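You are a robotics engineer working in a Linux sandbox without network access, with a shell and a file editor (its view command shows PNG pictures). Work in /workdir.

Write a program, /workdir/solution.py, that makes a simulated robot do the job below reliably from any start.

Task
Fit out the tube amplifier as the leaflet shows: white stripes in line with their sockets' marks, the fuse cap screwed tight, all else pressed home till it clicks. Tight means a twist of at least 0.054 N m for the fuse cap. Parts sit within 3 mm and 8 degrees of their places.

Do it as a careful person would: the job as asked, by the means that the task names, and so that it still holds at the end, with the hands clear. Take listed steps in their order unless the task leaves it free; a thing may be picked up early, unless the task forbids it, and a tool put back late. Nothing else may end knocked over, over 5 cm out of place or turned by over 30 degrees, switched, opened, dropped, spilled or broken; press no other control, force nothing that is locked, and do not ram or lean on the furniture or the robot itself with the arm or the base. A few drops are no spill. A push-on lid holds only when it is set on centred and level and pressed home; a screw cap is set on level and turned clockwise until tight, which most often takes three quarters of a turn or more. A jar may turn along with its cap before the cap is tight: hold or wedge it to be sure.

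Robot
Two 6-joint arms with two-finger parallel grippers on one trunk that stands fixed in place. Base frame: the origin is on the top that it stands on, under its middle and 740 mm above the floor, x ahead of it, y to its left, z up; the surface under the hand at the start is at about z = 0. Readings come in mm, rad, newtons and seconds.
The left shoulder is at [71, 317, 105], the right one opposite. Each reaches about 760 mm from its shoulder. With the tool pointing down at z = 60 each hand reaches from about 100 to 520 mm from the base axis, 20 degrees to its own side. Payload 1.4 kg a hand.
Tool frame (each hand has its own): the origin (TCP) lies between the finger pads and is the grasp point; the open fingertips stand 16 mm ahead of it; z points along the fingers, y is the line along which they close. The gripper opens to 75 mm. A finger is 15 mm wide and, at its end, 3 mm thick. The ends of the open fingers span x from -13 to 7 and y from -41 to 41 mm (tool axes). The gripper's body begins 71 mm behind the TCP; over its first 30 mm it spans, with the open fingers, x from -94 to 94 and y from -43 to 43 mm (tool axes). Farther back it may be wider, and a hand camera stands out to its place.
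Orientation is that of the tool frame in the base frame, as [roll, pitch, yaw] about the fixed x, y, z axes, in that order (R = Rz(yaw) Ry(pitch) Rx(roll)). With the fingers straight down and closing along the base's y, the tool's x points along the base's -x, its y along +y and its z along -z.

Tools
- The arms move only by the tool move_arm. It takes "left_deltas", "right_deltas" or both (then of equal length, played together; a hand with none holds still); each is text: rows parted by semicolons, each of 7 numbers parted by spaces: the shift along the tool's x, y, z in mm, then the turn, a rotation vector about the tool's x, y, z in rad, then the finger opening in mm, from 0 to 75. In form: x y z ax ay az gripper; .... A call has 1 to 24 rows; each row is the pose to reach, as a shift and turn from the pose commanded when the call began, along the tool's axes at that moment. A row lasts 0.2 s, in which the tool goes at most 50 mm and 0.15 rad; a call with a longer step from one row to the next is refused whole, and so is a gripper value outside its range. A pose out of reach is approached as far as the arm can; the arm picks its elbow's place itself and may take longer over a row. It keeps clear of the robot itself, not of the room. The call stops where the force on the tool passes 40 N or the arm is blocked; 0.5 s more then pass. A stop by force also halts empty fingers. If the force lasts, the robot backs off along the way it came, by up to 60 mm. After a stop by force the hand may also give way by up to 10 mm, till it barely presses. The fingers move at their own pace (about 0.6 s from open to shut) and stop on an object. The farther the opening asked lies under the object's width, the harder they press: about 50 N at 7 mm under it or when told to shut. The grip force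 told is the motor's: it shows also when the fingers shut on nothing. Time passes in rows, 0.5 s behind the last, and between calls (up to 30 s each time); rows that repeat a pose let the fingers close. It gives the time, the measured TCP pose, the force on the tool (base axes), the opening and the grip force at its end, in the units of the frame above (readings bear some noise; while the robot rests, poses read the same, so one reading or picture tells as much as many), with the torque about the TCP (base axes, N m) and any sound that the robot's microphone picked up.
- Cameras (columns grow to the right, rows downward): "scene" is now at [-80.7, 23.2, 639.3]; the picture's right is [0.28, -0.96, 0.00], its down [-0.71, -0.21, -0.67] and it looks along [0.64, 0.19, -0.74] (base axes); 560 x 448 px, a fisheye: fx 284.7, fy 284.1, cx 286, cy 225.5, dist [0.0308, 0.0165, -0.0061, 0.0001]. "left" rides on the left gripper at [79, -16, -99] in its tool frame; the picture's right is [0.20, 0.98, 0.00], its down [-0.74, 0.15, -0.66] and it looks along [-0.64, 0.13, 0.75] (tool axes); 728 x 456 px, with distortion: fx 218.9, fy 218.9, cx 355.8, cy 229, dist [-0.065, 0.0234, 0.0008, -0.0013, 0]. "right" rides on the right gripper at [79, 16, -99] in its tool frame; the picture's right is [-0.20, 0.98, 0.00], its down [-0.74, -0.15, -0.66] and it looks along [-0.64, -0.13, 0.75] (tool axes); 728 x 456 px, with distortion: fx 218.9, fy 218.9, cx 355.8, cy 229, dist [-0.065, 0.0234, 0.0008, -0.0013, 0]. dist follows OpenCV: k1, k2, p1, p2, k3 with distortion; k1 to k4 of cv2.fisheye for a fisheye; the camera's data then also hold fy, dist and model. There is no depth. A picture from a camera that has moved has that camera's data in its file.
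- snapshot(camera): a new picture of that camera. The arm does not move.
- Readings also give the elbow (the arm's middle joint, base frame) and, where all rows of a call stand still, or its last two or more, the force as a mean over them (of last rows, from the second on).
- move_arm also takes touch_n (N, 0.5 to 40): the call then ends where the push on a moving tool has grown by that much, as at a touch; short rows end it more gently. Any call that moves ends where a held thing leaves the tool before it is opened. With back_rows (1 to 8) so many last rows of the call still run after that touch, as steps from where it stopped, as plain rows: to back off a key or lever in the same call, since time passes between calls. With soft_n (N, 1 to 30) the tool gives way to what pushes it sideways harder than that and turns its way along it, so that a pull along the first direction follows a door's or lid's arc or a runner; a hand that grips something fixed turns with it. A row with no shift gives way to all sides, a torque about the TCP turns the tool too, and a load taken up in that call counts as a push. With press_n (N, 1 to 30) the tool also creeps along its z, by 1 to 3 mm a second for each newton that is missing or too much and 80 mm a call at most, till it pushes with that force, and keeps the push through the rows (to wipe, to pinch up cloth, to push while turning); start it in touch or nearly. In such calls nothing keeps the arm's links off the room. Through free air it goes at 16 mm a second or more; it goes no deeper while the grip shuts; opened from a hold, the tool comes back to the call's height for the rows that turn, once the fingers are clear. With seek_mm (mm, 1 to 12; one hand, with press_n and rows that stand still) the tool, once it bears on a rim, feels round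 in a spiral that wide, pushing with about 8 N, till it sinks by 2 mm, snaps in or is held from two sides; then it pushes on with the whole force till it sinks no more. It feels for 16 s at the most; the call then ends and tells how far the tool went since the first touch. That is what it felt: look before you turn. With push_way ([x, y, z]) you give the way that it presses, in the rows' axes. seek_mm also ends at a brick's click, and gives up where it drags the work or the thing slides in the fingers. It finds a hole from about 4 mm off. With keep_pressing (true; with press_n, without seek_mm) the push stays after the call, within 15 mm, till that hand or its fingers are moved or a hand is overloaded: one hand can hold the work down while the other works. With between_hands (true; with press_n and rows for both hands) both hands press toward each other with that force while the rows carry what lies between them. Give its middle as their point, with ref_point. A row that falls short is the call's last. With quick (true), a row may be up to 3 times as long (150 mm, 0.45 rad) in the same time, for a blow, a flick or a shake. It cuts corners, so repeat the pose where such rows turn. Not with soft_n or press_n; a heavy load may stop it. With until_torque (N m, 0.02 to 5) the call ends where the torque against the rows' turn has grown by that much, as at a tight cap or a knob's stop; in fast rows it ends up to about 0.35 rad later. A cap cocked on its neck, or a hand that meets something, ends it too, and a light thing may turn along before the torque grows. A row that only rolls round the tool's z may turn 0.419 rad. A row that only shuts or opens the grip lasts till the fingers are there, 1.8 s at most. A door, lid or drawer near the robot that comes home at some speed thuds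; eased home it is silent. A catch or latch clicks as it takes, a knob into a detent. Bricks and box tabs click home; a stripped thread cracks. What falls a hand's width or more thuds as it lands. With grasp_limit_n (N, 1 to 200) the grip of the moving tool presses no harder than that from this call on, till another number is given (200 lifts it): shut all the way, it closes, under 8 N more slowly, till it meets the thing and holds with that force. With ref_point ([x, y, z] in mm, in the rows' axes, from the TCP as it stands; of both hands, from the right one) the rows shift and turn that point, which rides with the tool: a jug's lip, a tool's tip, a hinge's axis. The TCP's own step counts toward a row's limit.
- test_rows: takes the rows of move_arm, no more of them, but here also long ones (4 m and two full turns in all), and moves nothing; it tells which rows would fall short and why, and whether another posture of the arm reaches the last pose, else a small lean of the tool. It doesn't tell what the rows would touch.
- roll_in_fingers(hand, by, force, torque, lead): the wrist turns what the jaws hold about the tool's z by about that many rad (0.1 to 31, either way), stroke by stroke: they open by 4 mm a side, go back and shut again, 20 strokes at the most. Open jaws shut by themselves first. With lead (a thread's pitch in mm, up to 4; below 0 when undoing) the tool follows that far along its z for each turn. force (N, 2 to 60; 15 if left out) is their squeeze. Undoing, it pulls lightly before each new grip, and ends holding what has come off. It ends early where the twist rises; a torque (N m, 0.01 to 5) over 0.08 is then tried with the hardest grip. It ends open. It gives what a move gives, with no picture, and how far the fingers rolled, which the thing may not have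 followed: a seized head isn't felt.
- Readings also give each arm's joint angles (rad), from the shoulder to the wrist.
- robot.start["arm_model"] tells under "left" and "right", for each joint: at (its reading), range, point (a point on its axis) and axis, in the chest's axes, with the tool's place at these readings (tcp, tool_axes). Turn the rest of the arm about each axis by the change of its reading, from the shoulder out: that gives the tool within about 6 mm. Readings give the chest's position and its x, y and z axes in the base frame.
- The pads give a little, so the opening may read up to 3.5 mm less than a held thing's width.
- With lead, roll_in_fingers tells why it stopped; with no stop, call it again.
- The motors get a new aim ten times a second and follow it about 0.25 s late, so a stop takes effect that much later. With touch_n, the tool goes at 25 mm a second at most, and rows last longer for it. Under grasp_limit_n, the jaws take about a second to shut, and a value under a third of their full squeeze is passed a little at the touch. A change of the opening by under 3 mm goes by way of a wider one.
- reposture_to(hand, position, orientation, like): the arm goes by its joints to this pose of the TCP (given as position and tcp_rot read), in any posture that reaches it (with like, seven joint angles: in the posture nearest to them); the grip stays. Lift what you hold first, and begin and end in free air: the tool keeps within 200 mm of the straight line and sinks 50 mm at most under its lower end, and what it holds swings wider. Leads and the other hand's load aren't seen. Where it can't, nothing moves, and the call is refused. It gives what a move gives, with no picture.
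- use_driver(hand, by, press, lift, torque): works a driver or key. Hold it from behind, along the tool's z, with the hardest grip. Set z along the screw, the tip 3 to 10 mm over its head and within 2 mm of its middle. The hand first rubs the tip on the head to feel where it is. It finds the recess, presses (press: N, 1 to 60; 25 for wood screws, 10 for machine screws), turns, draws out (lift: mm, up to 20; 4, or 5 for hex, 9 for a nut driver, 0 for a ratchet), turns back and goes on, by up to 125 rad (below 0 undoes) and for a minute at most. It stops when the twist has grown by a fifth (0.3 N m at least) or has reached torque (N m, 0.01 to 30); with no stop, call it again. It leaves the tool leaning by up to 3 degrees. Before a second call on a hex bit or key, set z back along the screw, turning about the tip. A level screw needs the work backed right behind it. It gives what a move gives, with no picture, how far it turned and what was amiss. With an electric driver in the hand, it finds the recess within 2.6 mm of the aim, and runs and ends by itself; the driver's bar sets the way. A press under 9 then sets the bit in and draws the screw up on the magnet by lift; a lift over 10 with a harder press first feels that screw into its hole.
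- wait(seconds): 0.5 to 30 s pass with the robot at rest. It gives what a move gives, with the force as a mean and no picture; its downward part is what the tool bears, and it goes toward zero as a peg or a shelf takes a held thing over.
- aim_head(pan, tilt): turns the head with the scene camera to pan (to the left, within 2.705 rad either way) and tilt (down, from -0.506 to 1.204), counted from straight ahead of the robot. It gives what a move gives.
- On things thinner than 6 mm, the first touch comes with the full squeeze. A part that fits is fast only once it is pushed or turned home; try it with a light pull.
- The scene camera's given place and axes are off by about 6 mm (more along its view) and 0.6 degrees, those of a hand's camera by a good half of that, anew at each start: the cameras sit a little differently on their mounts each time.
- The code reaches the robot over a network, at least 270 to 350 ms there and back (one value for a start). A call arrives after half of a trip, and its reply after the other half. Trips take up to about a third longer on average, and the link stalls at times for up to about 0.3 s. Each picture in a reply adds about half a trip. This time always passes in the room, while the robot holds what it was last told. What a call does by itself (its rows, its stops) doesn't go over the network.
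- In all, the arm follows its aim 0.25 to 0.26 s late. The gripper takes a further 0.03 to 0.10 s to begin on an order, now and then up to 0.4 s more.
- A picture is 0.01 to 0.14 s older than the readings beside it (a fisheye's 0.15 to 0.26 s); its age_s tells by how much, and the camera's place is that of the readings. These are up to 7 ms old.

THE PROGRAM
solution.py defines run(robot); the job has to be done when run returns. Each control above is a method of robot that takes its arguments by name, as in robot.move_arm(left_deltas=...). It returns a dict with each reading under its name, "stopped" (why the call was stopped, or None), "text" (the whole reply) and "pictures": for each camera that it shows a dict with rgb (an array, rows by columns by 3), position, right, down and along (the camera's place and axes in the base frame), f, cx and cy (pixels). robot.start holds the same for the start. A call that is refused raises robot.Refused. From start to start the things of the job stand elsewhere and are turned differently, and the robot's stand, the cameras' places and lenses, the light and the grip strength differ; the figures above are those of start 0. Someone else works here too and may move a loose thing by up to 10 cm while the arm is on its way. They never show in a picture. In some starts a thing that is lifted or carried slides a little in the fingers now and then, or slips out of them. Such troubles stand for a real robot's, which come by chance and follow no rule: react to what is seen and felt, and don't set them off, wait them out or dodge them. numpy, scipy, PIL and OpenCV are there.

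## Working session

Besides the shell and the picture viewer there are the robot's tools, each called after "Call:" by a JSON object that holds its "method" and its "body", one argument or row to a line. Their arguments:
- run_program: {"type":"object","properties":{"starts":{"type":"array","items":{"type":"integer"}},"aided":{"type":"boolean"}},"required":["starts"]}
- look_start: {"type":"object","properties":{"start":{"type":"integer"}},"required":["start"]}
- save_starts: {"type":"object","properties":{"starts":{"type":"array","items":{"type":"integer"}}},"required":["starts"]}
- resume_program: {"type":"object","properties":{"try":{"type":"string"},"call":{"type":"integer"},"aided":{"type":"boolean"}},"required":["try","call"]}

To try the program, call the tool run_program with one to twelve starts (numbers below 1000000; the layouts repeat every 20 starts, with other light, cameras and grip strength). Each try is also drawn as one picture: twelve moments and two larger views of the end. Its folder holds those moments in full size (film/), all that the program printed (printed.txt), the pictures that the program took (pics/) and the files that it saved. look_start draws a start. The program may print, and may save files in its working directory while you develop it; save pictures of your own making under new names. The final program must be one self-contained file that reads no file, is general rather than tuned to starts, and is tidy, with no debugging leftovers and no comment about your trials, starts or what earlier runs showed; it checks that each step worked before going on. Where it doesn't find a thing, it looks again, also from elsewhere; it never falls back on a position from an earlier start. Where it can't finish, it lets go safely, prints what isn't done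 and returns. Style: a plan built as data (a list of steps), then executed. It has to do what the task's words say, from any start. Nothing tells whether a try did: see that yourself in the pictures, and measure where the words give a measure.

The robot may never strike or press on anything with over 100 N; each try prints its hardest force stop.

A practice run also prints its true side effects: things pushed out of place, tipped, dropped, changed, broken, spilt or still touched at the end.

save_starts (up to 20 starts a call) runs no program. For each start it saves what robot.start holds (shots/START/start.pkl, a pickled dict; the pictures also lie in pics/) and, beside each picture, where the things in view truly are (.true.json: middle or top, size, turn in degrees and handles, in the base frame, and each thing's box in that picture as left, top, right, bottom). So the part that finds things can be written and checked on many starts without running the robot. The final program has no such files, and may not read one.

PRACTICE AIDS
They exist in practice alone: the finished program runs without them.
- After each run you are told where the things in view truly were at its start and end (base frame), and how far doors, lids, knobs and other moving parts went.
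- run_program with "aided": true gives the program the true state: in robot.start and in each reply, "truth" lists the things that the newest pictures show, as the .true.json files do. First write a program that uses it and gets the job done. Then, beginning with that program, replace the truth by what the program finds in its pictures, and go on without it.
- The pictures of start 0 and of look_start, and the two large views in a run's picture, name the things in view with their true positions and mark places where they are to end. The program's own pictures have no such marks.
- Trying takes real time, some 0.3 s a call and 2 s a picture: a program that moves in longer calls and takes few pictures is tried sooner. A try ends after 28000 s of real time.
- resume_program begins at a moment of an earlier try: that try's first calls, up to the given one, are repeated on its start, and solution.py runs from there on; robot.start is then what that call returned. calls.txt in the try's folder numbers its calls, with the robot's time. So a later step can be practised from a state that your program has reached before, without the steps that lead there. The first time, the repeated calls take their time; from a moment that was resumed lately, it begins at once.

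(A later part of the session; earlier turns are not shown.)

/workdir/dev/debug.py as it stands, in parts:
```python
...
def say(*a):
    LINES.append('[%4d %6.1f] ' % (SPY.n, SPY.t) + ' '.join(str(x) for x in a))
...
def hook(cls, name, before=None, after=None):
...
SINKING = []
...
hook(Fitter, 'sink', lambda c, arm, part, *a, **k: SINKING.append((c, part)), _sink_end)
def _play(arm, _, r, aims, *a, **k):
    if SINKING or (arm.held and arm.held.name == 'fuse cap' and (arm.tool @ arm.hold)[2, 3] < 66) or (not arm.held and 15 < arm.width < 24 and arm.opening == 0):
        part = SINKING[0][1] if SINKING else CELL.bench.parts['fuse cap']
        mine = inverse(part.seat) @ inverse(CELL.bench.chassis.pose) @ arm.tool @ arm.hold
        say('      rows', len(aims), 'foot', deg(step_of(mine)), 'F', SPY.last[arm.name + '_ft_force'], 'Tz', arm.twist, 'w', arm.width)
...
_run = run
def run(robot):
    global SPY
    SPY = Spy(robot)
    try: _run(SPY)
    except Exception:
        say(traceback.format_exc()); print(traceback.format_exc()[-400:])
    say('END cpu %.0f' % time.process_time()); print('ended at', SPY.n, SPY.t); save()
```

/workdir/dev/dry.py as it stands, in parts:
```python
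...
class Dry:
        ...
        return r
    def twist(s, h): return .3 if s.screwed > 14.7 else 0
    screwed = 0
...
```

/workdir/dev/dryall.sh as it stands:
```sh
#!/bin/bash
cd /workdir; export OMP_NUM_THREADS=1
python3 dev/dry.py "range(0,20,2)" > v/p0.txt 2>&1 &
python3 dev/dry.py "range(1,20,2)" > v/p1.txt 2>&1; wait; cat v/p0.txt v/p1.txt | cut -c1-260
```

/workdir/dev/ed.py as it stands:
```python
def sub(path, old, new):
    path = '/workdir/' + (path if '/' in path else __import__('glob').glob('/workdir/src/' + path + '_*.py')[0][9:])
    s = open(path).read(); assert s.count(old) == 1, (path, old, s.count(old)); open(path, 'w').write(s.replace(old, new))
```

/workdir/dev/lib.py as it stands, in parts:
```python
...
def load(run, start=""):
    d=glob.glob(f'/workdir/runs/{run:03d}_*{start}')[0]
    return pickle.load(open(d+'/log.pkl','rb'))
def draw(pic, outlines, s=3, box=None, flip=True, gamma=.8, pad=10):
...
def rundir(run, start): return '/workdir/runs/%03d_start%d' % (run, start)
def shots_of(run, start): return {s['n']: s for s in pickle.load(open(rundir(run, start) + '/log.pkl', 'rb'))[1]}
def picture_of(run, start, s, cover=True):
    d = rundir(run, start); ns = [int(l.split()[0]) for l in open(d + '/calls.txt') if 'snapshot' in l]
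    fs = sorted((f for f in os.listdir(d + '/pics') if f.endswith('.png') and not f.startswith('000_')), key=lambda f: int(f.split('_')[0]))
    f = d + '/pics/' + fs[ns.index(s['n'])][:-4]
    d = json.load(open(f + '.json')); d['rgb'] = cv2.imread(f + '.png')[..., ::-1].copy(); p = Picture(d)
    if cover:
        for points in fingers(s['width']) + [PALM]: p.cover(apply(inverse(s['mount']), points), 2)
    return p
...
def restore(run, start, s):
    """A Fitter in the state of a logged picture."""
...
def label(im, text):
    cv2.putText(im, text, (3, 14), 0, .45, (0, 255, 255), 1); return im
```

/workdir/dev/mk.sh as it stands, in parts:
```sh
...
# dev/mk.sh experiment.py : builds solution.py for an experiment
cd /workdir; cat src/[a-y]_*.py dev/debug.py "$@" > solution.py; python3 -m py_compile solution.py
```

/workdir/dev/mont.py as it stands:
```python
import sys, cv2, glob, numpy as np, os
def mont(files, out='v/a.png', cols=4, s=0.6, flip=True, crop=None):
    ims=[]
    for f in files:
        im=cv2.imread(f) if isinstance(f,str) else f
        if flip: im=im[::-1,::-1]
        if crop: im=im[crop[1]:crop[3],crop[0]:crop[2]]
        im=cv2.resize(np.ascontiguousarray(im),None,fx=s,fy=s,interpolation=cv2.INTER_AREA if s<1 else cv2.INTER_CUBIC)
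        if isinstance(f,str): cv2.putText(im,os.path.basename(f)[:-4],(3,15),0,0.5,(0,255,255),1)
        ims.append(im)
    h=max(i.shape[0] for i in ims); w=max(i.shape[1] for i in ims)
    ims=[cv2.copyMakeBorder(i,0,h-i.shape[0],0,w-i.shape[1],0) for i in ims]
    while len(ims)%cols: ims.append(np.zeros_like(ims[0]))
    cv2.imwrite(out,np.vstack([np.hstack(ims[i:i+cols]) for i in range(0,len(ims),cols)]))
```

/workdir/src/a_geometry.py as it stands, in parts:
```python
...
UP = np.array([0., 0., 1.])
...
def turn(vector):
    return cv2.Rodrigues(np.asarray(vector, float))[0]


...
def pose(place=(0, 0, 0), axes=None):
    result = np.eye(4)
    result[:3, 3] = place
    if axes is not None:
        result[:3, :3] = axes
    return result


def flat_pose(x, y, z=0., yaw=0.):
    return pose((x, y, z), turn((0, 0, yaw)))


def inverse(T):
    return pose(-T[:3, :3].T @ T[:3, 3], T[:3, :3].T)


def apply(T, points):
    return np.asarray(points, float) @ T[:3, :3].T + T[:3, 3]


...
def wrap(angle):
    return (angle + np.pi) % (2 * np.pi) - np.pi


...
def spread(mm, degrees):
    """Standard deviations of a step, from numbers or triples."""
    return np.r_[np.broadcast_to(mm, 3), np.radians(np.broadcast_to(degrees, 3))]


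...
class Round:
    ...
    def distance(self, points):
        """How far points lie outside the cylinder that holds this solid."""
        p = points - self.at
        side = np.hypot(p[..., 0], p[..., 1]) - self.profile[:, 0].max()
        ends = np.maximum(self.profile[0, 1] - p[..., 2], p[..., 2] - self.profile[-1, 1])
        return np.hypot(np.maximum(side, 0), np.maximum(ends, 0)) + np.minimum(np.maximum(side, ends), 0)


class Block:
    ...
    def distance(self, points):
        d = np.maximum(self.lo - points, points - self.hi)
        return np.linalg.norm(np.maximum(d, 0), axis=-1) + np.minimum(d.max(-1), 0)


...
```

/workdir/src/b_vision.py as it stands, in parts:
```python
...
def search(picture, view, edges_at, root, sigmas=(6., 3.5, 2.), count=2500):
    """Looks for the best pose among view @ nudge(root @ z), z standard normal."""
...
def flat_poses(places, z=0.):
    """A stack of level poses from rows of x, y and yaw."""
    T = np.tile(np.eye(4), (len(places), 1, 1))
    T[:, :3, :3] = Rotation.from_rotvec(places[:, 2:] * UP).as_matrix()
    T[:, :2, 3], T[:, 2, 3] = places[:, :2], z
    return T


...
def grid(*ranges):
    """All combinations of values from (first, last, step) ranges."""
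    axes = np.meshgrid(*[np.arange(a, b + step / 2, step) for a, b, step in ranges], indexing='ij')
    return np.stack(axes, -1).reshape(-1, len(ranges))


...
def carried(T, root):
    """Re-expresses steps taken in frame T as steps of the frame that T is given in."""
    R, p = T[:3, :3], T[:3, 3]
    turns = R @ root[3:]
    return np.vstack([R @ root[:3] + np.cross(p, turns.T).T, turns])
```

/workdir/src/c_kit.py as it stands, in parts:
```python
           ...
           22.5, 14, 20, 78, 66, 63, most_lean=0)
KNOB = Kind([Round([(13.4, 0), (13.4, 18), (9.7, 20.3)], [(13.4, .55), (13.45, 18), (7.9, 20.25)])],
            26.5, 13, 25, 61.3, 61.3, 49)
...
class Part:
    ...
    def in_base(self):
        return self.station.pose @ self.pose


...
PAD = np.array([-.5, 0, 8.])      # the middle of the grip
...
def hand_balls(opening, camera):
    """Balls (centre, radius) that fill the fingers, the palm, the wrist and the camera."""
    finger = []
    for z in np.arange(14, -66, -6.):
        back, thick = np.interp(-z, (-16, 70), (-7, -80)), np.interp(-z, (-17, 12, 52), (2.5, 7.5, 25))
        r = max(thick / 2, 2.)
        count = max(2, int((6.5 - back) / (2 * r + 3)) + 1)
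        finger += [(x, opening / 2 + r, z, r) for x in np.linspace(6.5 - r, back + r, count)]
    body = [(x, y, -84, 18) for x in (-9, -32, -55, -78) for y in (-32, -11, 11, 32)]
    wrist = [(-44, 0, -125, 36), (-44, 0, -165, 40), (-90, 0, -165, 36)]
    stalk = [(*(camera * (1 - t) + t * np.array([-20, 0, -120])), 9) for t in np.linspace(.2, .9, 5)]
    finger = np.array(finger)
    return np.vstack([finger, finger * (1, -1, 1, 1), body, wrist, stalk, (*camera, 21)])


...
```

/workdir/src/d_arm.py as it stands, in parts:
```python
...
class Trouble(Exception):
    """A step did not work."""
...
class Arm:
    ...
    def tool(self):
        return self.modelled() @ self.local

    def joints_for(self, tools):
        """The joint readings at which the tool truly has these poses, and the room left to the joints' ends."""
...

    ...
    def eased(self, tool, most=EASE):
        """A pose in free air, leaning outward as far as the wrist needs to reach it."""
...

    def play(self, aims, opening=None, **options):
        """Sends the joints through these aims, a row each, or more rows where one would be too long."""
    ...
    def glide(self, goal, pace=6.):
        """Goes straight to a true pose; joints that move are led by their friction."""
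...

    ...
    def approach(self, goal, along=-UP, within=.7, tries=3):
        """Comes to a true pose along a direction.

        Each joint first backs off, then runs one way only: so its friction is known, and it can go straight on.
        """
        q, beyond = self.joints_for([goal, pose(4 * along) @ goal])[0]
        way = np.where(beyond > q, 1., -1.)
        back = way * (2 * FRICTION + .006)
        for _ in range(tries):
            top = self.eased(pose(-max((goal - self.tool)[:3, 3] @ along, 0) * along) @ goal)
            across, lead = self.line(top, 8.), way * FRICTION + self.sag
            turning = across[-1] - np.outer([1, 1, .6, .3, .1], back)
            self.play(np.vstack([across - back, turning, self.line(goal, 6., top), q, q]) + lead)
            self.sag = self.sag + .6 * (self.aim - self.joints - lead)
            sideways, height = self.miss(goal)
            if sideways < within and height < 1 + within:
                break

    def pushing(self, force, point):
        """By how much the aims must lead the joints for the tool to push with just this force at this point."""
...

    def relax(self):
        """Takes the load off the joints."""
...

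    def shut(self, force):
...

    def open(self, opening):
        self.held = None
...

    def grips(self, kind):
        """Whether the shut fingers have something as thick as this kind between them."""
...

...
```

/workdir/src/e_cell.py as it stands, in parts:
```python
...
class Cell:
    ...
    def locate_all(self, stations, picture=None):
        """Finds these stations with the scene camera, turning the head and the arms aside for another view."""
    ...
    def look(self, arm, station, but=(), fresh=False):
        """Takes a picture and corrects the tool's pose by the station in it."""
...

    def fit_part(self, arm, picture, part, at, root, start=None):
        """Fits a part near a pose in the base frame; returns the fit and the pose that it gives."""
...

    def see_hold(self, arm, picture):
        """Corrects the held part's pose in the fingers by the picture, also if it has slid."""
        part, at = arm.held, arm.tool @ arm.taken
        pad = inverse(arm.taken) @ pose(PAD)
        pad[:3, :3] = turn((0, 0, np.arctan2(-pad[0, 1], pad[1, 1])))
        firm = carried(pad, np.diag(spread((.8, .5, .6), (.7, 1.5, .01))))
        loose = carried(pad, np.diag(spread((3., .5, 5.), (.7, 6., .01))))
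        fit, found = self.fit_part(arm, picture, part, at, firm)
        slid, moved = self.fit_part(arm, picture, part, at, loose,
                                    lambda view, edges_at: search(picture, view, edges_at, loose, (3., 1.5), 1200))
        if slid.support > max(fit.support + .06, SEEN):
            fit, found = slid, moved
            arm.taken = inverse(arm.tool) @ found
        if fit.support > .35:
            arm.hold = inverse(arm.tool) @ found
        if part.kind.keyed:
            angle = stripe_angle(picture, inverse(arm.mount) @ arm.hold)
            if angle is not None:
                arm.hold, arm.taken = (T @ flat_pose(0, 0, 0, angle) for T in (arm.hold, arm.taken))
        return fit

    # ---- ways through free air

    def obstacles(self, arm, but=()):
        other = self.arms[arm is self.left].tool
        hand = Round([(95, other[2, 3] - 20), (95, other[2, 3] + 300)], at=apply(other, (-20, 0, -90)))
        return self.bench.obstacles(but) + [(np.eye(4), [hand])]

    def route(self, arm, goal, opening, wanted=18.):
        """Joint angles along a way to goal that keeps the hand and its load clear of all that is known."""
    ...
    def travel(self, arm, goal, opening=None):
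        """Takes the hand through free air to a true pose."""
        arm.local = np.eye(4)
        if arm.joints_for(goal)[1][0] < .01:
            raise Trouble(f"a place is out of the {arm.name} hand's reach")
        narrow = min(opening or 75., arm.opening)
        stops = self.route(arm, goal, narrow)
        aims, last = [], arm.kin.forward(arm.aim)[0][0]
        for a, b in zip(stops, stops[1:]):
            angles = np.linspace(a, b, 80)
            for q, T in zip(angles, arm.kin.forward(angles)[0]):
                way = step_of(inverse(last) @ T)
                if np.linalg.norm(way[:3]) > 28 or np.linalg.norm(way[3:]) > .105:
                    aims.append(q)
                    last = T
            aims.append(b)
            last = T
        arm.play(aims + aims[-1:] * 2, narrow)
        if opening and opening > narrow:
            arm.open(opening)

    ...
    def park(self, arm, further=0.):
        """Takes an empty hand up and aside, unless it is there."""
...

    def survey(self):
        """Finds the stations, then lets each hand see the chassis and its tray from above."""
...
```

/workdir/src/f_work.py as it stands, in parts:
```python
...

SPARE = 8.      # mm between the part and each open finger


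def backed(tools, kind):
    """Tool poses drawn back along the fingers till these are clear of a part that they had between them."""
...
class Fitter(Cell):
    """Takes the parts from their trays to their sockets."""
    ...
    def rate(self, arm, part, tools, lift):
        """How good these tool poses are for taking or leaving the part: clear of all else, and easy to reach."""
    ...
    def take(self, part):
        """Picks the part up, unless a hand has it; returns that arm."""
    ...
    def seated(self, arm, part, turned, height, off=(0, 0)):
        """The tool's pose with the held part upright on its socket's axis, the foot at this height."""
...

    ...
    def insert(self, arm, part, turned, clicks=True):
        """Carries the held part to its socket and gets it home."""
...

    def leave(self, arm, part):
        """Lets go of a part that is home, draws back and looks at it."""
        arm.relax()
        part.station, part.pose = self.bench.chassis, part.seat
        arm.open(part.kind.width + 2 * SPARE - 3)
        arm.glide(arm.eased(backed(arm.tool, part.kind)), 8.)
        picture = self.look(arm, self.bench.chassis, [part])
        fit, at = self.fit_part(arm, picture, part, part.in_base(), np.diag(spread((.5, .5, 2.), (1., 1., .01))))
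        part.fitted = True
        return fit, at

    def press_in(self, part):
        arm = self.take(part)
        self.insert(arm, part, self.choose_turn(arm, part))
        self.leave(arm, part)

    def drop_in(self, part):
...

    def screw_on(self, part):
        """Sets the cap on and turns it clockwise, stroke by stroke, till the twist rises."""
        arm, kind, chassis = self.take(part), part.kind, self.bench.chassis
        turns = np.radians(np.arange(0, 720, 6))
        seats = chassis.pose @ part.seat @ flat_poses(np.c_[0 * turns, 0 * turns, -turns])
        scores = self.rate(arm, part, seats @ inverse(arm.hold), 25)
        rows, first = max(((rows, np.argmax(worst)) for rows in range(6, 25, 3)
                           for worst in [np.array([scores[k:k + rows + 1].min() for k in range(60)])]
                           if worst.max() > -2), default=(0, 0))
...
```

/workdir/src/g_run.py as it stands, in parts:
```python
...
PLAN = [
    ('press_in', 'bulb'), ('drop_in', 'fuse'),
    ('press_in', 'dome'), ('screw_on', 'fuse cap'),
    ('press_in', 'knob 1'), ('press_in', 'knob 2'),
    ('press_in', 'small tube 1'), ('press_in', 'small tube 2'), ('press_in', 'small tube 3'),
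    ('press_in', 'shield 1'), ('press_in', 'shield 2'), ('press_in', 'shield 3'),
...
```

```bash
cd /workdir && cat > dev/lg.sh <<'E'
#!/bin/bash
# dev/lg.sh run start from to [exclude]
sed -n "/$3/,/$4/p" /workdir/runs/$(printf %03d $1)_start$2/log.txt | grep -vE "${5:-XXXX}" | sed -e 's/  */ /g' -e 's/^\[ *\([0-9]*\) [0-9. ]*\]/\1/' -e 's/\[ /[/g' -e 's/ \]/]/g' | cut -c1-${W:-175}
E
chmod +x dev/lg.sh; dev/lg.sh 17 13 "TAKE knob 1" "TAKE small tube 1" "fit_part"; dev/lg.sh 17 13 "TAKE rectifier" "END" "fit_part|sight"
```

```text
264 TAKE knob 1
264 travel left [213. 458. 190.] heading 46 lean 8
266 travel right [259. -252. 56.] heading 18 lean 15
268 sight right right tray fresh support 0.65 n 958 [-0.96 -0.38 -0.82 0.19 -0.66 0.13]
269 approach miss [4. 0.73 2.77] sag [-1.54 2.87 4.03 3.7 -3.9 -3.98]
270 sight right right tray support 0.63 n 849 [0.07 0.06 -0.21 0.04 -0.11 -0.]
273 approach miss [3.26 0.15 1.92] sag [-0.09 12.01 11.76 5.67 -11.16 -1.06]
274 shut: width 26.2 force 22.3
275 sight right right tray support 0.65 n 786 [-0.08 -0.78 -0.17 0.07 -0.15 0.09]
276 INSERT knob 1
276 travel right [286. 131. 99.] heading 62 lean 16
278 sight right chassis fresh support 0.76 n 762 [4.5 0.2 3.06 -0.01 0.1 -0.37]
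278 hold step [0.52 0.25 -0.17 0.61 -1.41 -0.01] foot [-1.02 -2.96 24.56] | truth round control knob minus mine [-0.71 0.34 0.29] tilt 0/1.4 yaw 41/40
281 approach miss [0.56 -0.07 -6.88] sag [1.29 6.56 -8.78 6.15 -1.04 1.29]
282 sight right chassis support 0.76 n 703 [-0.31 1.01 0.44 -0.01 0.19 -0.06]
282 hold step [-0.15 -0.07 -0.02 -0.28 0.34 0.01] foot [-0.33 0.36 9.05] | truth round control knob minus mine [-1.48 -0.41 -0.2] tilt 2/1.2 yaw 41/40
283 rows 5 foot [-0.09 0.21 6.28 -0.05 0.17 39.93] F [-0.2, 0.5, -0.1] Tz 0.04 w 26.2
284 rows 5 foot [0.36 0.63 5.6 0.02 0.08 39.93] F [0.5, 1.2, 0.4] Tz 0.02 w 26.2
285 <move_arm> None | heard: snap
285 rows 14 foot [-0.09 0.44 -0.31 0.11 0.45 39.72] F [-1.0, -2.2, -1.3] Tz -0.06 w 26.1
285 SINK knob 1 True
285 LEAVE knob 1
289 sight right chassis support 0.77 n 785 [0.08 -0.79 -0.05 0.02 -0.06 0.07]
289 TAKE knob 2
289 travel right [255. -326. 56.] heading -11 lean 20
292 sight right right tray fresh support 0.57 n 941 [0.31 -0.26 -0.88 -0.26 -0.84 0.19]
293 approach miss [1.02 1.25 0.64] sag [-1.37 -0.7 -1.72 0.99 -0.1 -1.31]
294 sight right right tray support 0.55 n 759 [-0.34 0.31 -0.33 -0.03 0.02 -0.19]
295 approach miss [-0.15 -0.26 -0.08] sag [0.87 -3. -0.09 -0.72 2.34 1.15]
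296 shut: width 25.8 force 23.1
297 sight right right tray support 0.51 n 677 [0.31 -0.07 0.32 0.03 0.01 -0.03]
298 INSERT knob 2
298 travel right [288. 69. 96.] heading 63 lean 20
300 sight right chassis fresh support 0.70 n 756 [3. 0.34 0.82 0.09 0.08 -0.21]
300 hold step [-0.17 0.19 0.05 0.22 1.73 0.01] foot [1.74 -1.04 25.44] | truth round control knob minus mine [-0.75 -0.32 0.42] tilt 1/2.2 yaw 70/70
303 approach miss [0.41 -0.13 -0.16] sag [0.13 -3.31 -4.24 3.67 -3.31 -0.79]
304 sight right chassis support 0.65 n 710 [0.37 -0.91 -0.55 -0.12 -0.04 0.11]
304 hold step [0.4 -0.17 0.08 -0.55 -2.39 -0.] foot [1.28 -0.72 16.62] | truth round control knob minus mine [-0.88 0.15 0.24] tilt 2/2.7 yaw 70/70
307 approach miss [0.92 0.52 -0.66] sag [1.3 -2.85 3.32 0.07 -1.74 -0.8]
308 sight right chassis support 0.68 n 656 [-0.51 0.67 0.09 -0.04 0.03 -0.07]
308 hold step [0.4 -0.12 -0.43 0.14 -0.85 -0.02] foot [0.85 1.52 15.28] | truth round control knob minus mine [-0.62 -0.36 0.57] tilt 1/0.7 yaw 70/70
310 approach miss [0.05 -0.26 -1.36] sag [2.51 0.16 -8.53 9.72 0.29 1.33]
311 sight right chassis support 0.67 n 655 [-0.07 -0.38 0.21 0.04 0.01 0.11]
311 hold step [0.03 -0.01 -0.12 -0.07 0.23 0.01] foot [0.45 -0.31 14.64] | truth round control knob minus mine [-1.31 -0.65 0.21] tilt 2/0.2 yaw 70/70
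312 rows 5 foot [-0.38 0.19 10.11 -0.26 0.33 70.] F [1.0, 0.3, -0.4] Tz 0.02 w 25.8
313 rows 5 foot [-0.14 0.51 7.53 -0.21 0.21 70.] F [0.6, -0.3, -0.9] Tz 0.03 w 25.8
314 rows 5 foot [-0.33 0.75 5.64 -0.19 0.16 70.12] F [0.1, -0.8, -0.2] Tz 0.04 w 25.8
315 rows 5 foot [-0.14 0.52 2.53 -0.21 0.21 70.] F [0.8, 1.1, 0.8] Tz 0.01 w 25.8
316 <move_arm> None | heard: snap
316 rows 5 foot [0.29 0.41 -0.36 -0.24 0.13 69.98] F [-0.1, 0.3, 2.5] Tz 0.01 w 25.8
316 SINK knob 2 True
316 LEAVE knob 2
320 sight right chassis support 0.72 n 749 [-0.07 0.54 0.47 0.18 0.04 -0.11]
320 TAKE small tube 1
478 TAKE rectifier
478 travel left [318. -186. 120.] heading -26 lean 40
482 approach miss [2.73 -0.78 1.32] sag [-2.77 -3.19 4.66 -1.5 -0.91 -2.24]
486 approach miss [0.82 -0.12 0.1] sag [-2.03 -11.47 23.6 -13.07 -1.36 -2.05]
487 shut: width 28.2 force 28.8
489 INSERT rectifier
489 travel left [395. 194. 136.] heading -57 lean 40
491 hold step [0.29 -0.35 0.97 -0.61 -0.69 6.3] foot [-3.22 1.47 29.1] | truth rectifier tube minus mine [-0.48 -1. -0.1] tilt 1/0.4 yaw 0/7
494 approach miss [-1.94 0.25 -1.64] sag [-3.56 -0.54 -4.76 2.32 -6.82 -1.09]
495 hold step [-0. 0.42 0.02 0.57 0.02 0.97] foot [-1.79 0.66 14.17] | truth rectifier tube minus mine [-1.11 -1.04 -0.17] tilt 1/0.5 yaw -6/1
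498 approach miss [0.37 1.26 0.18] sag [-4.51 0.03 -4.86 -0.48 -5.96 -3.32]
499 hold step [0.03 -0.09 -0.03 -0.22 -0.06 -0.19] foot [0.34 1.51 15.84] | truth rectifier tube minus mine [-0.41 -0.37 0.16] tilt 1/0.2 yaw -7/-0
501 approach miss [0.16 -0.17 -0.29] sag [-5.02 0.44 -6.59 3.93 -5.89 -3.2]
502 hold step [0.02 -0.05 -0.02 0.04 -0.01 -0.32] foot [0.13 -0.38 15.24] | truth rectifier tube minus mine [-0.93 -0.52 -0.24] tilt 0/0.2 yaw -7/-0
503 rows 5 foot [0.13 0.8 9.52 0.1 0.12 -0.12] F [-1.9, 0.6, 0.7] Tz -0.05 w 28.2
504 rows 5 foot [-0.4 0.36 6.31 0.14 0.04 -0.11] F [0.3, 0.3, 1.4] Tz -0.02 w 28.2
505 rows 5 foot [-0.09 0.75 3. 0.13 0.04 -0.11] F [0.3, -0.2, 0.1] Tz 0.01 w 28.2
506 rows 5 foot [0.19 0.25 2.61 0.05 -0.04 -0.13] F [0.4, 0.9, 3.8] Tz -0.01 w 28.2
507 <move_arm> None | heard: snap
507 rows 14 foot [-0.7 0.51 0.71 0.28 0.39 -0.55] F [0.7, 1.5, 6.4] Tz -0.09 w 28.1
507 SINK rectifier True
507 LEAVE rectifier
511 TAKE capacitor
511 travel left [333. -225. 117.] heading -61 lean 45
515 approach miss [1.08 0.67 1.46] sag [-2.74 -3.53 5.4 -5.91 -2.16 -4.21]
517 approach miss [-0.46 0.03 -1.04] sag [-3.11 -1.9 -0.09 -2.13 -1.57 -2.32]
518 shut: width 34.1 force 28.8
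520 INSERT capacitor
520 travel left [395. 131. 138.] heading -7 lean 45
522 hold step [-3.32 0.92 0.95 0.57 1.36 -0.23] foot [-9.2 0.98 24.37] | truth can capacitor minus mine [-0.53 0.33 0.23] tilt 2/2.6 yaw -1/-1
525 approach miss [-1.09 0.22 -3.09] sag [-6.11 -10.1 -4.66 -9.17 -3.65 -4.44]
526 hold step [0.13 -0.05 0.05 -0.09 -0.13 0.04] foot [-0.77 2.09 12.6] | truth can capacitor minus mine [-0.25 0.97 0.95] tilt 1/0.2 yaw 1/1
529 approach miss [-0.77 -0.36 -1.4] sag [-5.06 -8.27 -2.65 -15.56 -2.85 -3.52]
530 hold step [-0.08 -0.03 -0.01 -0.03 0.05 0.02] foot [-1.19 -0.31 14.26] | truth can capacitor minus mine [-0.03 0.58 0.3] tilt 1/0.3 yaw 0/0
531 approach miss [0.1 0.22 0.56] sag [-4.81 -4.95 -6.67 -10.36 -2.97 -2.79]
532 hold step [-0.19 0.02 0. 0.06 0.13 -0.06] foot [0.31 -0.35 16.52] | truth can capacitor minus mine [-0.13 0.33 0.03] tilt 1/0.3 yaw 0/-0
533 rows 5 foot [0.03 -0.06 11.29 0. 0.07 -0.21] F [0.6, -0.9, 1.9] Tz 0.0 w 34.1
534 rows 5 foot [0.62 -0.33 11.08 0.13 -0.18 -0.1] F [-0.9, -0.5, 3.2] Tz -0.02 w 34.0
535 rows 14 foot [-0.66 -0.07 7.47 0.52 0.39 -0.68] F [-1.6, 0.7, 2.0] Tz -0.04 w 34.0
536 rows 14 foot [-0.55 -0.41 6.69 0.32 -0.22 -0.52] F [-0.7, 1.1, 4.3] Tz -0.02 w 34.0
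537 rows 14 foot [-0.6 -0.52 4.87 0.49 0.16 -0.73] F [-1.3, 0.8, 5.1] Tz -0.05 w 34.0
538 rows 14 foot [0.5 -0.44 4.49 0.25 -0.33 -0.85] F [-0.9, 1.3, 6.4] Tz -0.08 w 34.0
539 <move_arm> None | heard: snap
539 rows 14 foot [-0.7 -0.93 0.16 -0.06 0.49 -0.5] F [0.2, 0.8, 7.3] Tz -0.06 w 34.0
539 SINK capacitor True
539 LEAVE capacitor
543 TAKE output tube 1
543 travel left [213. 458. 190.] heading 46 lean 8
545 travel right [353. -395. 146.] heading 89 lean 15
548 approach miss [-0.01 0.5 1.69] sag [2.06 -0.04 -4.25 4.46 1.16 1.45]
552 approach miss [-0.39 -0.29 -1.38] sag [-1.2 -2.86 -5.62 7.65 0.34 -2.27]
553 shut: width 38.0 force 27.0
555 INSERT output tube 1
555 travel right [339. 47. 143.] heading 33 lean 15
557 hold step [0.06 0.43 0.7 0.26 -0.08 -0.7] foot [0.52 -1.02 28.99] | truth output tube minus mine [-0.2 0.77 0.51] tilt 0/0.5 yaw 0/-1
560 approach miss [0.06 -0.98 -0.25] sag [1.48 0.46 -12.09 7.97 -0.18 -0.81]
561 hold step [-0.35 -0.24 -0.04 -0.18 0.26 -0.25] foot [-0.5 -1.65 15.21] | truth output tube minus mine [-0.52 0.77 0.29] tilt 1/0.3 yaw 1/-1
562 approach miss [0.35 -0.15 0.65] sag [2.19 -2.51 -5.43 2.9 0.24 -1.44]
563 hold step [0.02 0.09 0. 0.05 -0.02 0.23] foot [0.61 -0.15 16.29] | truth output tube minus mine [-0.34 0.48 0.21] tilt 1/0.0 yaw 1/0
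564 rows 5 foot [-0.48 0.29 9.23 0.15 -0.04 0.18] F [1.3, 1.4, 0.0] Tz 0.02 w 38.0
565 rows 5 foot [-0.35 0.47 5.56 0.2 -0.13 0.18] F [1.1, 1.9, 0.9] Tz 0.04 w 38.0
566 rows 5 foot [-0.03 0.66 3.06 0.2 -0.14 0.18] F [1.3, 1.3, 0.4] Tz -0.01 w 38.0
567 rows 5 foot [-0.55 0.39 2.27 0.2 -0.13 0.18] F [-0.5, 0.8, -0.1] Tz 0.02 w 38.0
568 <move_arm> None | heard: snap
568 rows 14 foot [0.12 0.22 1.07 0.07 -0.35 0.4] F [1.2, 0.5, 1.4] Tz 0.12 w 38.0
568 SINK output tube 1 True
568 LEAVE output tube 1
572 TAKE output tube 2
572 travel right [328. -339. 144.] heading 34 lean 25
576 approach miss [1.38 0.52 -1.35] sag [0.31 -5.69 -5.84 7.28 -0.82 -2.98]
578 approach miss [-0.04 -0.28 0.63] sag [2.43 -4.07 -6.27 7.32 2.25 -1.11]
579 shut: width 37.6 force 27.0
581 INSERT output tube 2
581 travel right [344. 108. 145.] heading 64 lean 25
584 hold step [0.42 -0.25 0.88 0.1 -0.57 -10.59] foot [0.92 -3.56 26.25] | truth output tube minus mine [-0.88 1.5 -0.74] tilt 0/0.7 yaw 1/-10
587 approach miss [-0.41 -0.02 -0.59] sag [2.25 -8.34 3.17 -3.75 1.51 0.77]
588 hold step [-0.24 0.79 -0.13 0.42 0.01 3.72] foot [-2.59 2.11 14.56] | truth output tube minus mine [-0.4 1.15 -0.05] tilt 1/0.6 yaw 11/4
590 approach miss [-0.34 0.42 0.96] sag [1.1 -0.49 -8.28 3.77 3.06 1.79]
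591 hold step [-0.38 -0.19 0.22 0.13 0.33 1.64] foot [-0.65 0.27 16.65] | truth output tube minus mine [-1.05 1.19 -0.15] tilt 1/0.4 yaw 7/2
592 rows 5 foot [0.28 -0.77 9.99 0.03 0.29 0.23] F [0.6, 2.6, -0.1] Tz 0.02 w 37.6
593 rows 5 foot [-0.17 0.13 9.65 0.23 0.19 0.23] F [0.4, -0.4, -0.3] Tz 0.03 w 37.6
594 <move_arm> None | heard: snap
594 rows 14 foot [-1.27 -1.69 1.78 -0.47 0.58 -0.17] F [1.0, 3.1, 1.7] Tz -0.1 w 37.9
594 SINK output tube 2 True
594 LEAVE output tube 2
598 travel right [213. -458. 190.] heading -46 lean 13
601 END cpu 34
```

```bash
cd /workdir && cat > dev/calls.py <<'E'
exec(open('dev/lib.py').read())
C=pickle.load(open(rundir(int(sys.argv[1]),int(sys.argv[2]))+'/log.pkl','rb'))[0]
for n,name,kw,r in C:
    if int(sys.argv[3])<=n<=int(sys.argv[4]) and name=='move_arm':
        h='left' if 'left_deltas' in kw else 'right'
        print(n,h,len(kw[h+'_deltas'].split(';')),r['time'],r[h+'_position'],'F',r[h+'_ft_force'],'T',r[h+'_torque'],'w',r[h+'_grip_width'],r[h+'_joint angles'])
E
export OMP_NUM_THREADS=1; python3 dev/calls.py 17 13 266 277; cat > dev/pics.py <<'E'
# dev/pics.py run start n,n,.. [scale]
exec(open('dev/lib.py').read())
run,start=int(sys.argv[1]),int(sys.argv[2]); S=shots_of(run,start)
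ims=[label(draw(picture_of(run,start,S[int(n)]),[],1,(0,0,728,456)),n) for n in sys.argv[3].split(',')]
mont(ims,'v/a.png',min(len(ims),int(os.environ.get('C',2))),float(sys.argv[4]) if len(sys.argv)>4 else 1,False)
E
python3 dev/pics.py 17 13 270,275,294,297 .8
```

```text
266 left 3 545.3 [212.6, 458.5, 187.7] F [-0.1, -1.5, -2.0] T [0.01, 0.01, -0.01] w 74.8 [-0.778, -0.14, 0.0, 1.688, 1.442, 1.606, 0.0]
267 right 18 549.8 [252.7, -254.0, 53.2] F [0.8, -0.9, 1.1] T [-0.04, -0.01, 0.03] w 44.0 [0.241, -0.291, 0.0, 2.346, 0.869, 1.567, -0.045]
269 right 13 554.0 [262.6, -254.1, 29.4] F [-0.2, -0.1, 2.8] T [0.01, -0.2, 0.0] w 44.0 [0.234, -0.23, 0.0, 2.4, 0.742, 1.571, -0.051]
271 right 9 557.1 [260.9, -255.3, 28.7] F [-0.3, -0.9, 3.2] T [-0.04, -0.27, 0.0] w 44.0 [0.229, -0.229, 0.0, 2.402, 0.747, 1.567, -0.063]
272 right 9 559.7 [259.6, -255.5, 28.8] F [-2.2, -1.3, 4.3] T [-0.01, -0.39, 0.0] w 44.0 [0.23, -0.227, 0.0, 2.4, 0.756, 1.569, -0.058]
273 right 9 562.3 [261.8, -254.6, 28.4] F [-1.4, -0.2, 4.0] T [-0.03, -0.36, -0.06] w 44.0 [0.23, -0.227, 0.0, 2.403, 0.742, 1.566, -0.059]
274 right 6 565.3 [262.6, -255.8, 27.5] F [0.0, -0.4, 2.5] T [0.03, -0.28, -0.07] w 26.2 [0.23, -0.223, 0.0, 2.403, 0.737, 1.578, -0.052]
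276 right 8 568.2 [255.7, -255.2, 44.1] F [-0.5, -0.9, -1.7] T [-0.06, -0.01, 0.01] w 26.2 [0.234, -0.244, 0.0, 2.349, 0.845, 1.567, -0.052]
277 right 20 573.1 [288.0, 120.3, 96.4] F [-0.7, -2.6, -1.2] T [0.01, 0.02, 0.02] w 26.2 [1.082, 0.859, 0.0, 0.7, 1.344, 1.599, 0.021]
```

View /workdir/v/a.png

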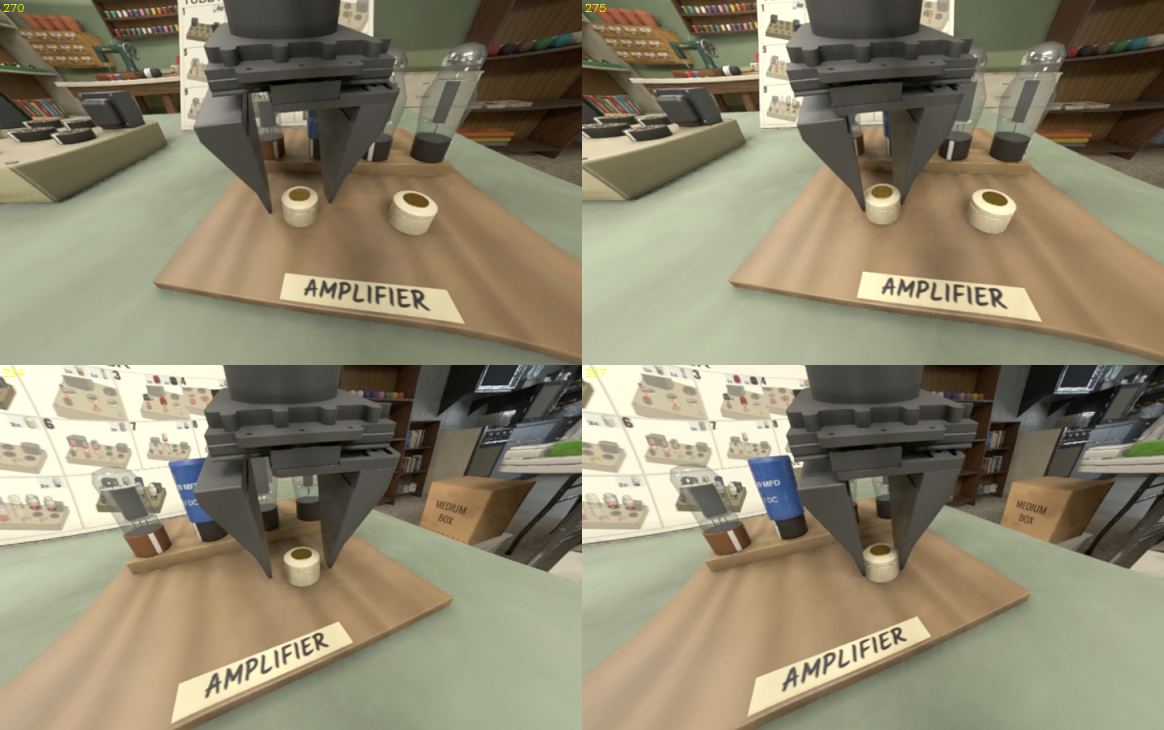

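```bash
cd /workdir && export OMP_NUM_THREADS=1; cat > dev/gap.py <<'E'
exec(open('dev/lib.py').read())
run,start=int(sys.argv[1]),int(sys.argv[2]); S=shots_of(run,start)
for n in sys.argv[3].split(','):
    F,arm,pic=restore(run,start,S[int(n)]); B=hand_balls(arm.width,arm.mount[:3,3]); out=[]
    things=[(s.name,s.pose,s.solids) for s in F.bench.stations]+[(p.name,p.in_base(),p.kind.solids) for p in F.bench.parts.values() if p.station]+[('fix',*f) for f in F.bench.fixtures]
    for name,T,solids in things:
        d=np.min([s.distance(apply(inverse(T)@arm.tool,B[:,:3]))-B[:,3] for s in solids],0); k=d.argmin(); out.append((round(d[k],1),name,B[k].round().tolist()))
    print(n,arm.tool[:3,3],sorted(out)[:5])
E
python3 dev/gap.py 17 13 270,275,294; ls v | head -50
```

```text
270 [ 270.36 -248.86   31.55] [(np.float64(6.7), 'right tray', [4.0, 24.0, 14.0, 2.0]), (np.float64(6.8), 'capacitor', [-57.0, -34.0, -58.0, 12.0]), (np.float64(8.0), 'knob 1', [4.0, 24.0, 14.0, 2.0]), (np.float64(22.5), 'fix', [77.0, 18.0, -101.0, 21.0]), (np.float64(27.9), 'rectifier', [-78.0, 11.0, -84.0, 18.0])]
275 [ 270.67 -251.29   29.79] [(np.float64(-3.5), 'knob 1', [4.0, 15.0, 14.0, 2.0]), (np.float64(4.9), 'right tray', [4.0, 15.0, 14.0, 2.0]), (np.float64(8.6), 'capacitor', [-57.0, -26.0, -58.0, 12.0]), (np.float64(22.4), 'fix', [77.0, 18.0, -101.0, 21.0]), (np.float64(26.0), 'output tube 2', [-78.0, -32.0, -84.0, 18.0])]
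294 [ 266.77 -326.45   29.41] [(np.float64(4.7), 'right tray', [4.0, -24.0, 14.0, 2.0]), (np.float64(7.0), 'knob 2', [-3.0, -25.0, 2.0, 3.0]), (np.float64(8.3), 'output tube 2', [-78.0, 32.0, -84.0, 18.0]), (np.float64(15.0), 'output tube 1', [-78.0, -32.0, -84.0, 18.0]), (np.float64(15.2), 'fix', [77.0, 18.0, -101.0, 21.0])]
a.png
b.png
p0.txt
p1.txt
```

```bash
cd /workdir && python3 - <<'E'
exec(open('/workdir/dev/ed.py').read())
sub('c','''        finger += [(x, opening / 2 + r, z, r) for x in np.linspace(6.5 - r, back + r, count)]
    body = [(x, y, -84, 18) for x in (-9, -32, -55, -78) for y in (-32, -11, 11, 32)]
''','''        finger += [(x, opening / 2 + r, z, r) for x in np.linspace(6.5 - r, back + r, count)]
        finger += [(x, opening / 2 + y, z, 2) for x in (4.5, back - 1) for y in (2, 2 * r - 1) if r > 3]
    body = [(x, y, -84, 18) for x in (-9, -32, -55, -78) for y in (-32, -11, 11, 32)]
    body += [(x, y, -71, 4) for x, y in grid((-92, 6, 14), (-45, 45, 15)) if x in (-92, 6) or abs(y) == 45]
''')
s=open('/workdir/src/e_cell.py').read()
a=s.index('    def see_hold'); b=s.index('    # ---- ways through free air')
s=s[:a]+'''    def see_hold(self, arm, picture):
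        """Corrects the held part's pose in the fingers by the picture, also if it has slid."""
        part, at = arm.held, arm.tool @ arm.taken
        pad = inverse(arm.taken) @ pose(PAD)
        pad[:3, :3] = turn((0, 0, np.arctan2(-pad[0, 1], pad[1, 1])))
        firm = carried(pad, np.diag(spread((.45, .25, .3), (.3, .7, .01))))
        loose = carried(pad, np.diag(spread((2., .4, 5.), (.4, 3., .01))))
        fit, found = self.fit_part(arm, picture, part, at, firm)
        slid, moved = self.fit_part(arm, picture, part, at, loose,
                                    lambda view, edges_at: search(picture, view, edges_at, loose, (3., 1.5), 1200))
        if slid.count > 100 and slid.support > .6 and fit.support < .4:
            fit, found = slid, moved
            arm.taken = inverse(arm.tool) @ found
        if fit.support > .5 and fit.count > 40:
            arm.hold = inverse(arm.tool) @ found
        if part.kind.keyed:
            angle = stripe_angle(picture, inverse(arm.mount) @ arm.hold)
            if angle is not None and abs(angle) > .25:
                arm.hold, arm.taken = (T @ flat_pose(0, 0, 0, angle) for T in (arm.hold, arm.taken))
        return fit

'''+s[b:]
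open('/workdir/src/e_cell.py','w').write(s)
sub('e','''        arm.local = np.eye(4)
''','''        arm.local, arm.sag = np.eye(4), arm.sag / 2
''')
sub('d','self.sag = self.sag + .6 * (self.aim - self.joints - lead)','self.sag = np.clip(self.sag + .6 * (self.aim - self.joints - lead), -.016, .016)')
s=open('/workdir/src/f_work.py').read()
a=s.index('    def screw_on')
s=s[:a]+'''    def choose_stroke(self, arm, part):
        """The longest clockwise run of turns in its seat, a row apart, through which the hand can take the cap."""
        turns = -ROW * np.arange(120)
        seats = self.bench.chassis.pose @ part.seat @ flat_poses(np.c_[0 * turns, 0 * turns, turns])
        scores = self.rate(arm, part, seats @ inverse(arm.hold), 25)
        for rows in range(24, 5, -3):
            worst = [scores[k:k + rows + 1].min() for k in range(60)]
            if max(worst) > -3:
                return turns[np.argmax(worst):][:rows + 1]
        raise Trouble('there is no room to turn the cap')

    def turn_cap(self, arm, part, turns, height):
        """One stroke with the cap in the fingers; tells whether the twist rose and stayed up."""
        lead = arm.sag + arm.pushing(-1.5 * UP, (arm.tool @ arm.hold)[:3, 3])
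        aims, risen = arm.joints_for([self.seated(arm, part, t, height - 1) for t in turns[1:]])[0] + lead, False
        while len(aims):
            rows = 1 if risen else 3
            arm.play(aims[:rows])
            if arm.twist > (TIGHT if risen else 2 * TIGHT):
                return True
            aims, risen = aims[rows:], arm.twist > TIGHT
        return False

    def screw_on(self, part):
        """Sets the cap on and turns it clockwise, stroke by stroke, till it is tight."""
        arm, kind, chassis = self.take(part), part.kind, self.bench.chassis
        turns = self.choose_stroke(arm, part)
        self.insert(arm, part, turns[0], clicks=False)
        height, sweep_angle = kind.home_at, turns[0] - turns[-1]
        for _ in range(int(26 / sweep_angle)):
            tight = self.turn_cap(arm, part, turns, height)
            height = max(height - PITCH * sweep_angle / (2 * np.pi), CAP_TIGHT_AT)
            if tight:
                return self.leave(arm, part, CAP_TIGHT_AT)
            self.let_go(arm, part, height)
            arm.play(arm.joints_for([self.seated(arm, part, t, height) for t in turns[::-1]])[0])
            self.look(arm, chassis, [part])
            arm.approach(self.seated(arm, part, turns[0], height), within=.8, tries=2)
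            arm.shut(30)
            if not arm.grips(kind):
                raise Trouble('the cap is not on its holder')
        raise Trouble('the cap does not get tight')

    # ---- troubles

    def recover(self, part, trouble):
        """Gets the hands into free air after a trouble, and finds a lost station again."""
        for arm in self.arms:
            if arm.held and not arm.grips(arm.held.kind):
                part.station, part.pose = part.came_from
                arm.held = None
            arm.relax()
            if not arm.held and arm.opening == 0:
                arm.open(part.kind.width + 2 * SPARE - 3)
            if arm.tool[2, 3] < 150:
                arm.glide(arm.eased(pose(30 * UP) @ arm.tool if arm.held else backed(arm.tool, part.kind), .5))
        if isinstance(trouble, Lost):
            for arm in self.arms:
                self.park(arm)
            self.locate_all([trouble.station])

    def put_back(self, arm):
        """Sets a held part down where it was taken."""
        part, (station, place) = arm.held, arm.held.came_from
        self.travel(arm, arm.eased(pose(25 * UP) @ station.pose @ place @ inverse(arm.hold)))
        for height in (16, 16, 1):
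            self.look(arm, station)
            arm.approach(pose(height * UP) @ station.pose @ place @ inverse(arm.hold))
        part.station, part.pose = station, place
        arm.open(part.kind.width + 2 * SPARE - 3)
        arm.glide(arm.eased(backed(arm.tool, part.kind)), 8.)

    def carry_out(self, action, part):
        """Does one step of the plan, and tries again after a trouble."""
        for tries_left in (2, 1, 0):
            try:
                return getattr(self, action)(part)
            except Trouble as trouble:
                print(f'{part.name}: {trouble}')
                self.recover(part, trouble)
                if not tries_left:
                    raise

    def finish(self):
        """Leaves the hands empty and clear."""
        for arm in self.arms:
            try:
                if arm.held:
                    self.put_back(arm)
                self.park(arm)
            except Trouble as trouble:
                print(f'while clearing the {arm.name} hand: {trouble}')
'''
a=s.index('    def leave'); b=s.index('    def press_in')
s=s[:a]+'''    def let_go(self, arm, part, height):
        """Opens the fingers from a part that is in its socket, with its foot at this height."""
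        arm.relax()
        part.station, part.pose = self.bench.chassis, pose((height - part.kind.home_at) * UP) @ part.seat
        arm.open(part.kind.width + 2 * SPARE - 4)

    def leave(self, arm, part, height):
        """Lets go of a part that is home, draws back and looks at it."""
        self.let_go(arm, part, height)
        arm.glide(arm.eased(backed(arm.tool, part.kind)), 8.)
        picture = self.look(arm, self.bench.chassis, [part])
        self.fit_part(arm, picture, part, part.in_base(), np.diag(spread((.3, .3, 1.), (.5, .5, .01))))
        part.fitted = True

'''+s[b:]
s=s.replace("        self.leave(arm, part)\n","        self.leave(arm, part, part.kind.home_at)\n")
s=s.replace('''SPARE = 8.      # mm between the part and each open finger
''','''SPARE = 8.              # mm between the part and each open finger
ROW = np.radians(6)     # the cap's turn in one row
TIGHT = .15             # N m of twist, well above the wrist's friction plus what the cap needs
''')
open('/workdir/src/f_work.py','w').write(s)
sub('c','''KNOB = Kind''','''CAP_TIGHT_AT, PITCH = 60., 1.3
KNOB = Kind''')
s=open('/workdir/src/g_run.py').read()
s=s[:s.index('def run')]+'''def run(robot):
    fitter = Fitter(robot)
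    try:
        fitter.survey()
        for action, name in PLAN:
            fitter.carry_out(action, fitter.bench.parts[name])
    except Trouble as trouble:
        print('Giving up:', trouble)
    fitter.finish()
    missing = [name for _, name in PLAN if not fitter.bench.parts[name].fitted]
    print('Not done: ' + ', '.join(missing) if missing else 'The amplifier is fitted out.')
'''
open('/workdir/src/g_run.py','w').write(s)
sub('dev/debug.py',"""    if SINKING or (arm.held and arm.held.name == 'fuse cap' and (arm.tool @ arm.hold)[2, 3] < 66) or (not arm.held and 15 < arm.width < 24 and arm.opening == 0):
        part = SINKING[0][1] if SINKING else CELL.bench.parts['fuse cap']
""","""    if SINKING:
        part = SINKING[0][1]
""")
sub('dev/debug.py',"def _play(","""hook(Fitter, 'turn_cap', lambda c, arm, part, *a, **k: SINKING.append((c, part)), _sink_end)
hook(Fitter, 'recover', lambda c, part, trouble: (SINKING.clear(), say('RECOVER', part.name, trouble)))
_stripe = stripe_angle
def stripe_angle(picture, view):
    a = _stripe(picture, view); eye = inverse(view)[:3, 3]
    say('      stripe', a and round(np.degrees(a), 1), 'seen from %.0f' % np.degrees(wrap(np.arctan2(eye[1], eye[0]) - np.pi))); return a
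def _play(""")
sub('dev/dry.py',"return .3 if","return .4 if")
E
dev/dryall.sh; dev/mk.sh; export OMP_NUM_THREADS=1;  python3 dev/t3.py "[0,6,13,17]"
```

```text
0 ok sim 845 calls 328 pics 107 worst gap (1.7, 'fuse cap', ['<module>', 'screw_on', 'turn_cap']) cpu 14
2 ok sim 881 calls 341 pics 108 worst gap (1.8, 'fuse cap', ['<module>', 'screw_on', 'turn_cap']) cpu 14
4 ok sim 853 calls 330 pics 107 worst gap (1.7, 'fuse cap', ['<module>', 'screw_on', 'turn_cap']) cpu 15
6 ok sim 847 calls 331 pics 107 worst gap (1.7, 'fuse cap', ['<module>', 'screw_on', 'turn_cap']) cpu 14
8 ok sim 852 calls 331 pics 107 worst gap (1.7, 'fuse cap', ['<module>', 'screw_on', 'turn_cap']) cpu 15
10 ok sim 852 calls 332 pics 107 worst gap (1.7, 'fuse cap', ['<module>', 'screw_on', 'turn_cap']) cpu 14
12 ok sim 853 calls 331 pics 107 worst gap (1.8, 'fuse cap', ['<module>', 'screw_on', 'turn_cap']) cpu 14
14 ok sim 843 calls 328 pics 107 worst gap (1.6, 'fuse cap', ['<module>', 'screw_on', 'turn_cap']) cpu 13
16 ok sim 848 calls 330 pics 107 worst gap (1.7, 'fuse cap', ['<module>', 'screw_on', 'turn_cap']) cpu 14
18 ok sim 847 calls 329 pics 107 worst gap (1.7, 'fuse cap', ['<module>', 'screw_on', 'turn_cap']) cpu 14
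1 ok sim 857 calls 333 pics 107 worst gap (1.8, 'fuse cap', ['<module>', 'screw_on', 'turn_cap']) cpu 14
3 ok sim 851 calls 329 pics 107 worst gap (1.8, 'fuse cap', ['<module>', 'screw_on', 'turn_cap']) cpu 14
5 ok sim 856 calls 332 pics 107 worst gap (1.8, 'fuse cap', ['<module>', 'screw_on', 'turn_cap']) cpu 15
7 ok sim 848 calls 330 pics 107 worst gap (1.8, 'fuse cap', ['<module>', 'screw_on', 'turn_cap']) cpu 14
9 ok sim 846 calls 329 pics 107 worst gap (1.8, 'fuse cap', ['<module>', 'screw_on', 'turn_cap']) cpu 14
11 ok sim 874 calls 340 pics 108 worst gap (1.8, 'fuse cap', ['<module>', 'screw_on', 'turn_cap']) cpu 15
13 ok sim 847 calls 331 pics 107 worst gap (1.8, 'fuse cap', ['<module>', 'screw_on', 'turn_cap']) cpu 14
15 ok sim 858 calls 333 pics 107 worst gap (1.7, 'fuse cap', ['<module>', 'screw_on', 'turn_cap']) cpu 14
17 ok sim 861 calls 333 pics 107 worst gap (1.7, 'fuse cap', ['<module>', 'screw_on', 'turn_cap']) cpu 14
19 ok sim 855 calls 331 pics 107 worst gap (1.7, 'fuse cap', ['<module>', 'screw_on', 'turn_cap']) cpu 14
0 [326. 152.] 0 k1 l L20 h-68>-40 g4/7|k2 r L5 h62>60 g5/8|rr l L30 h-23>-50 g11/17|cr l L40 h-58>-0 g10/11|o1 r L15 h82>30 g15/25|o2 r L20 h17>50 g45/10 7s
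6 [353. 154.] -6 k1 r L15 h16>64 g4/7|k2 r L20 h-14>64 g4/7|rr l L40 h-29>-66 g11/11|cr l L50 h-64>-16 g18/8|o1 r L15 h86>24 g15/25|o2 r L25 h21>44 g45/6 7s
13 [344. 152.] 2 k1 r L15 h18>62 g4/7|k2 r L20 h-12>62 g4/7|rr l L40 h-27>-58 g11/11|cr l L45 h-62>-8 g18/8|o1 r L15 h88>32 g15/25|o2 r L20 h23>52 g45/10 7s
17 [301. 163.] -24 k1 l L20 h-71>-34 g4/7|k2 r L5 h69>66 g5/8|rr l L30 h-16>-74 g11/17|cr l L35 h-61>-34 g11/7|o1 r L15 h89>6 g15/25|o2 r L20 h24>26 g45/10 7s
```

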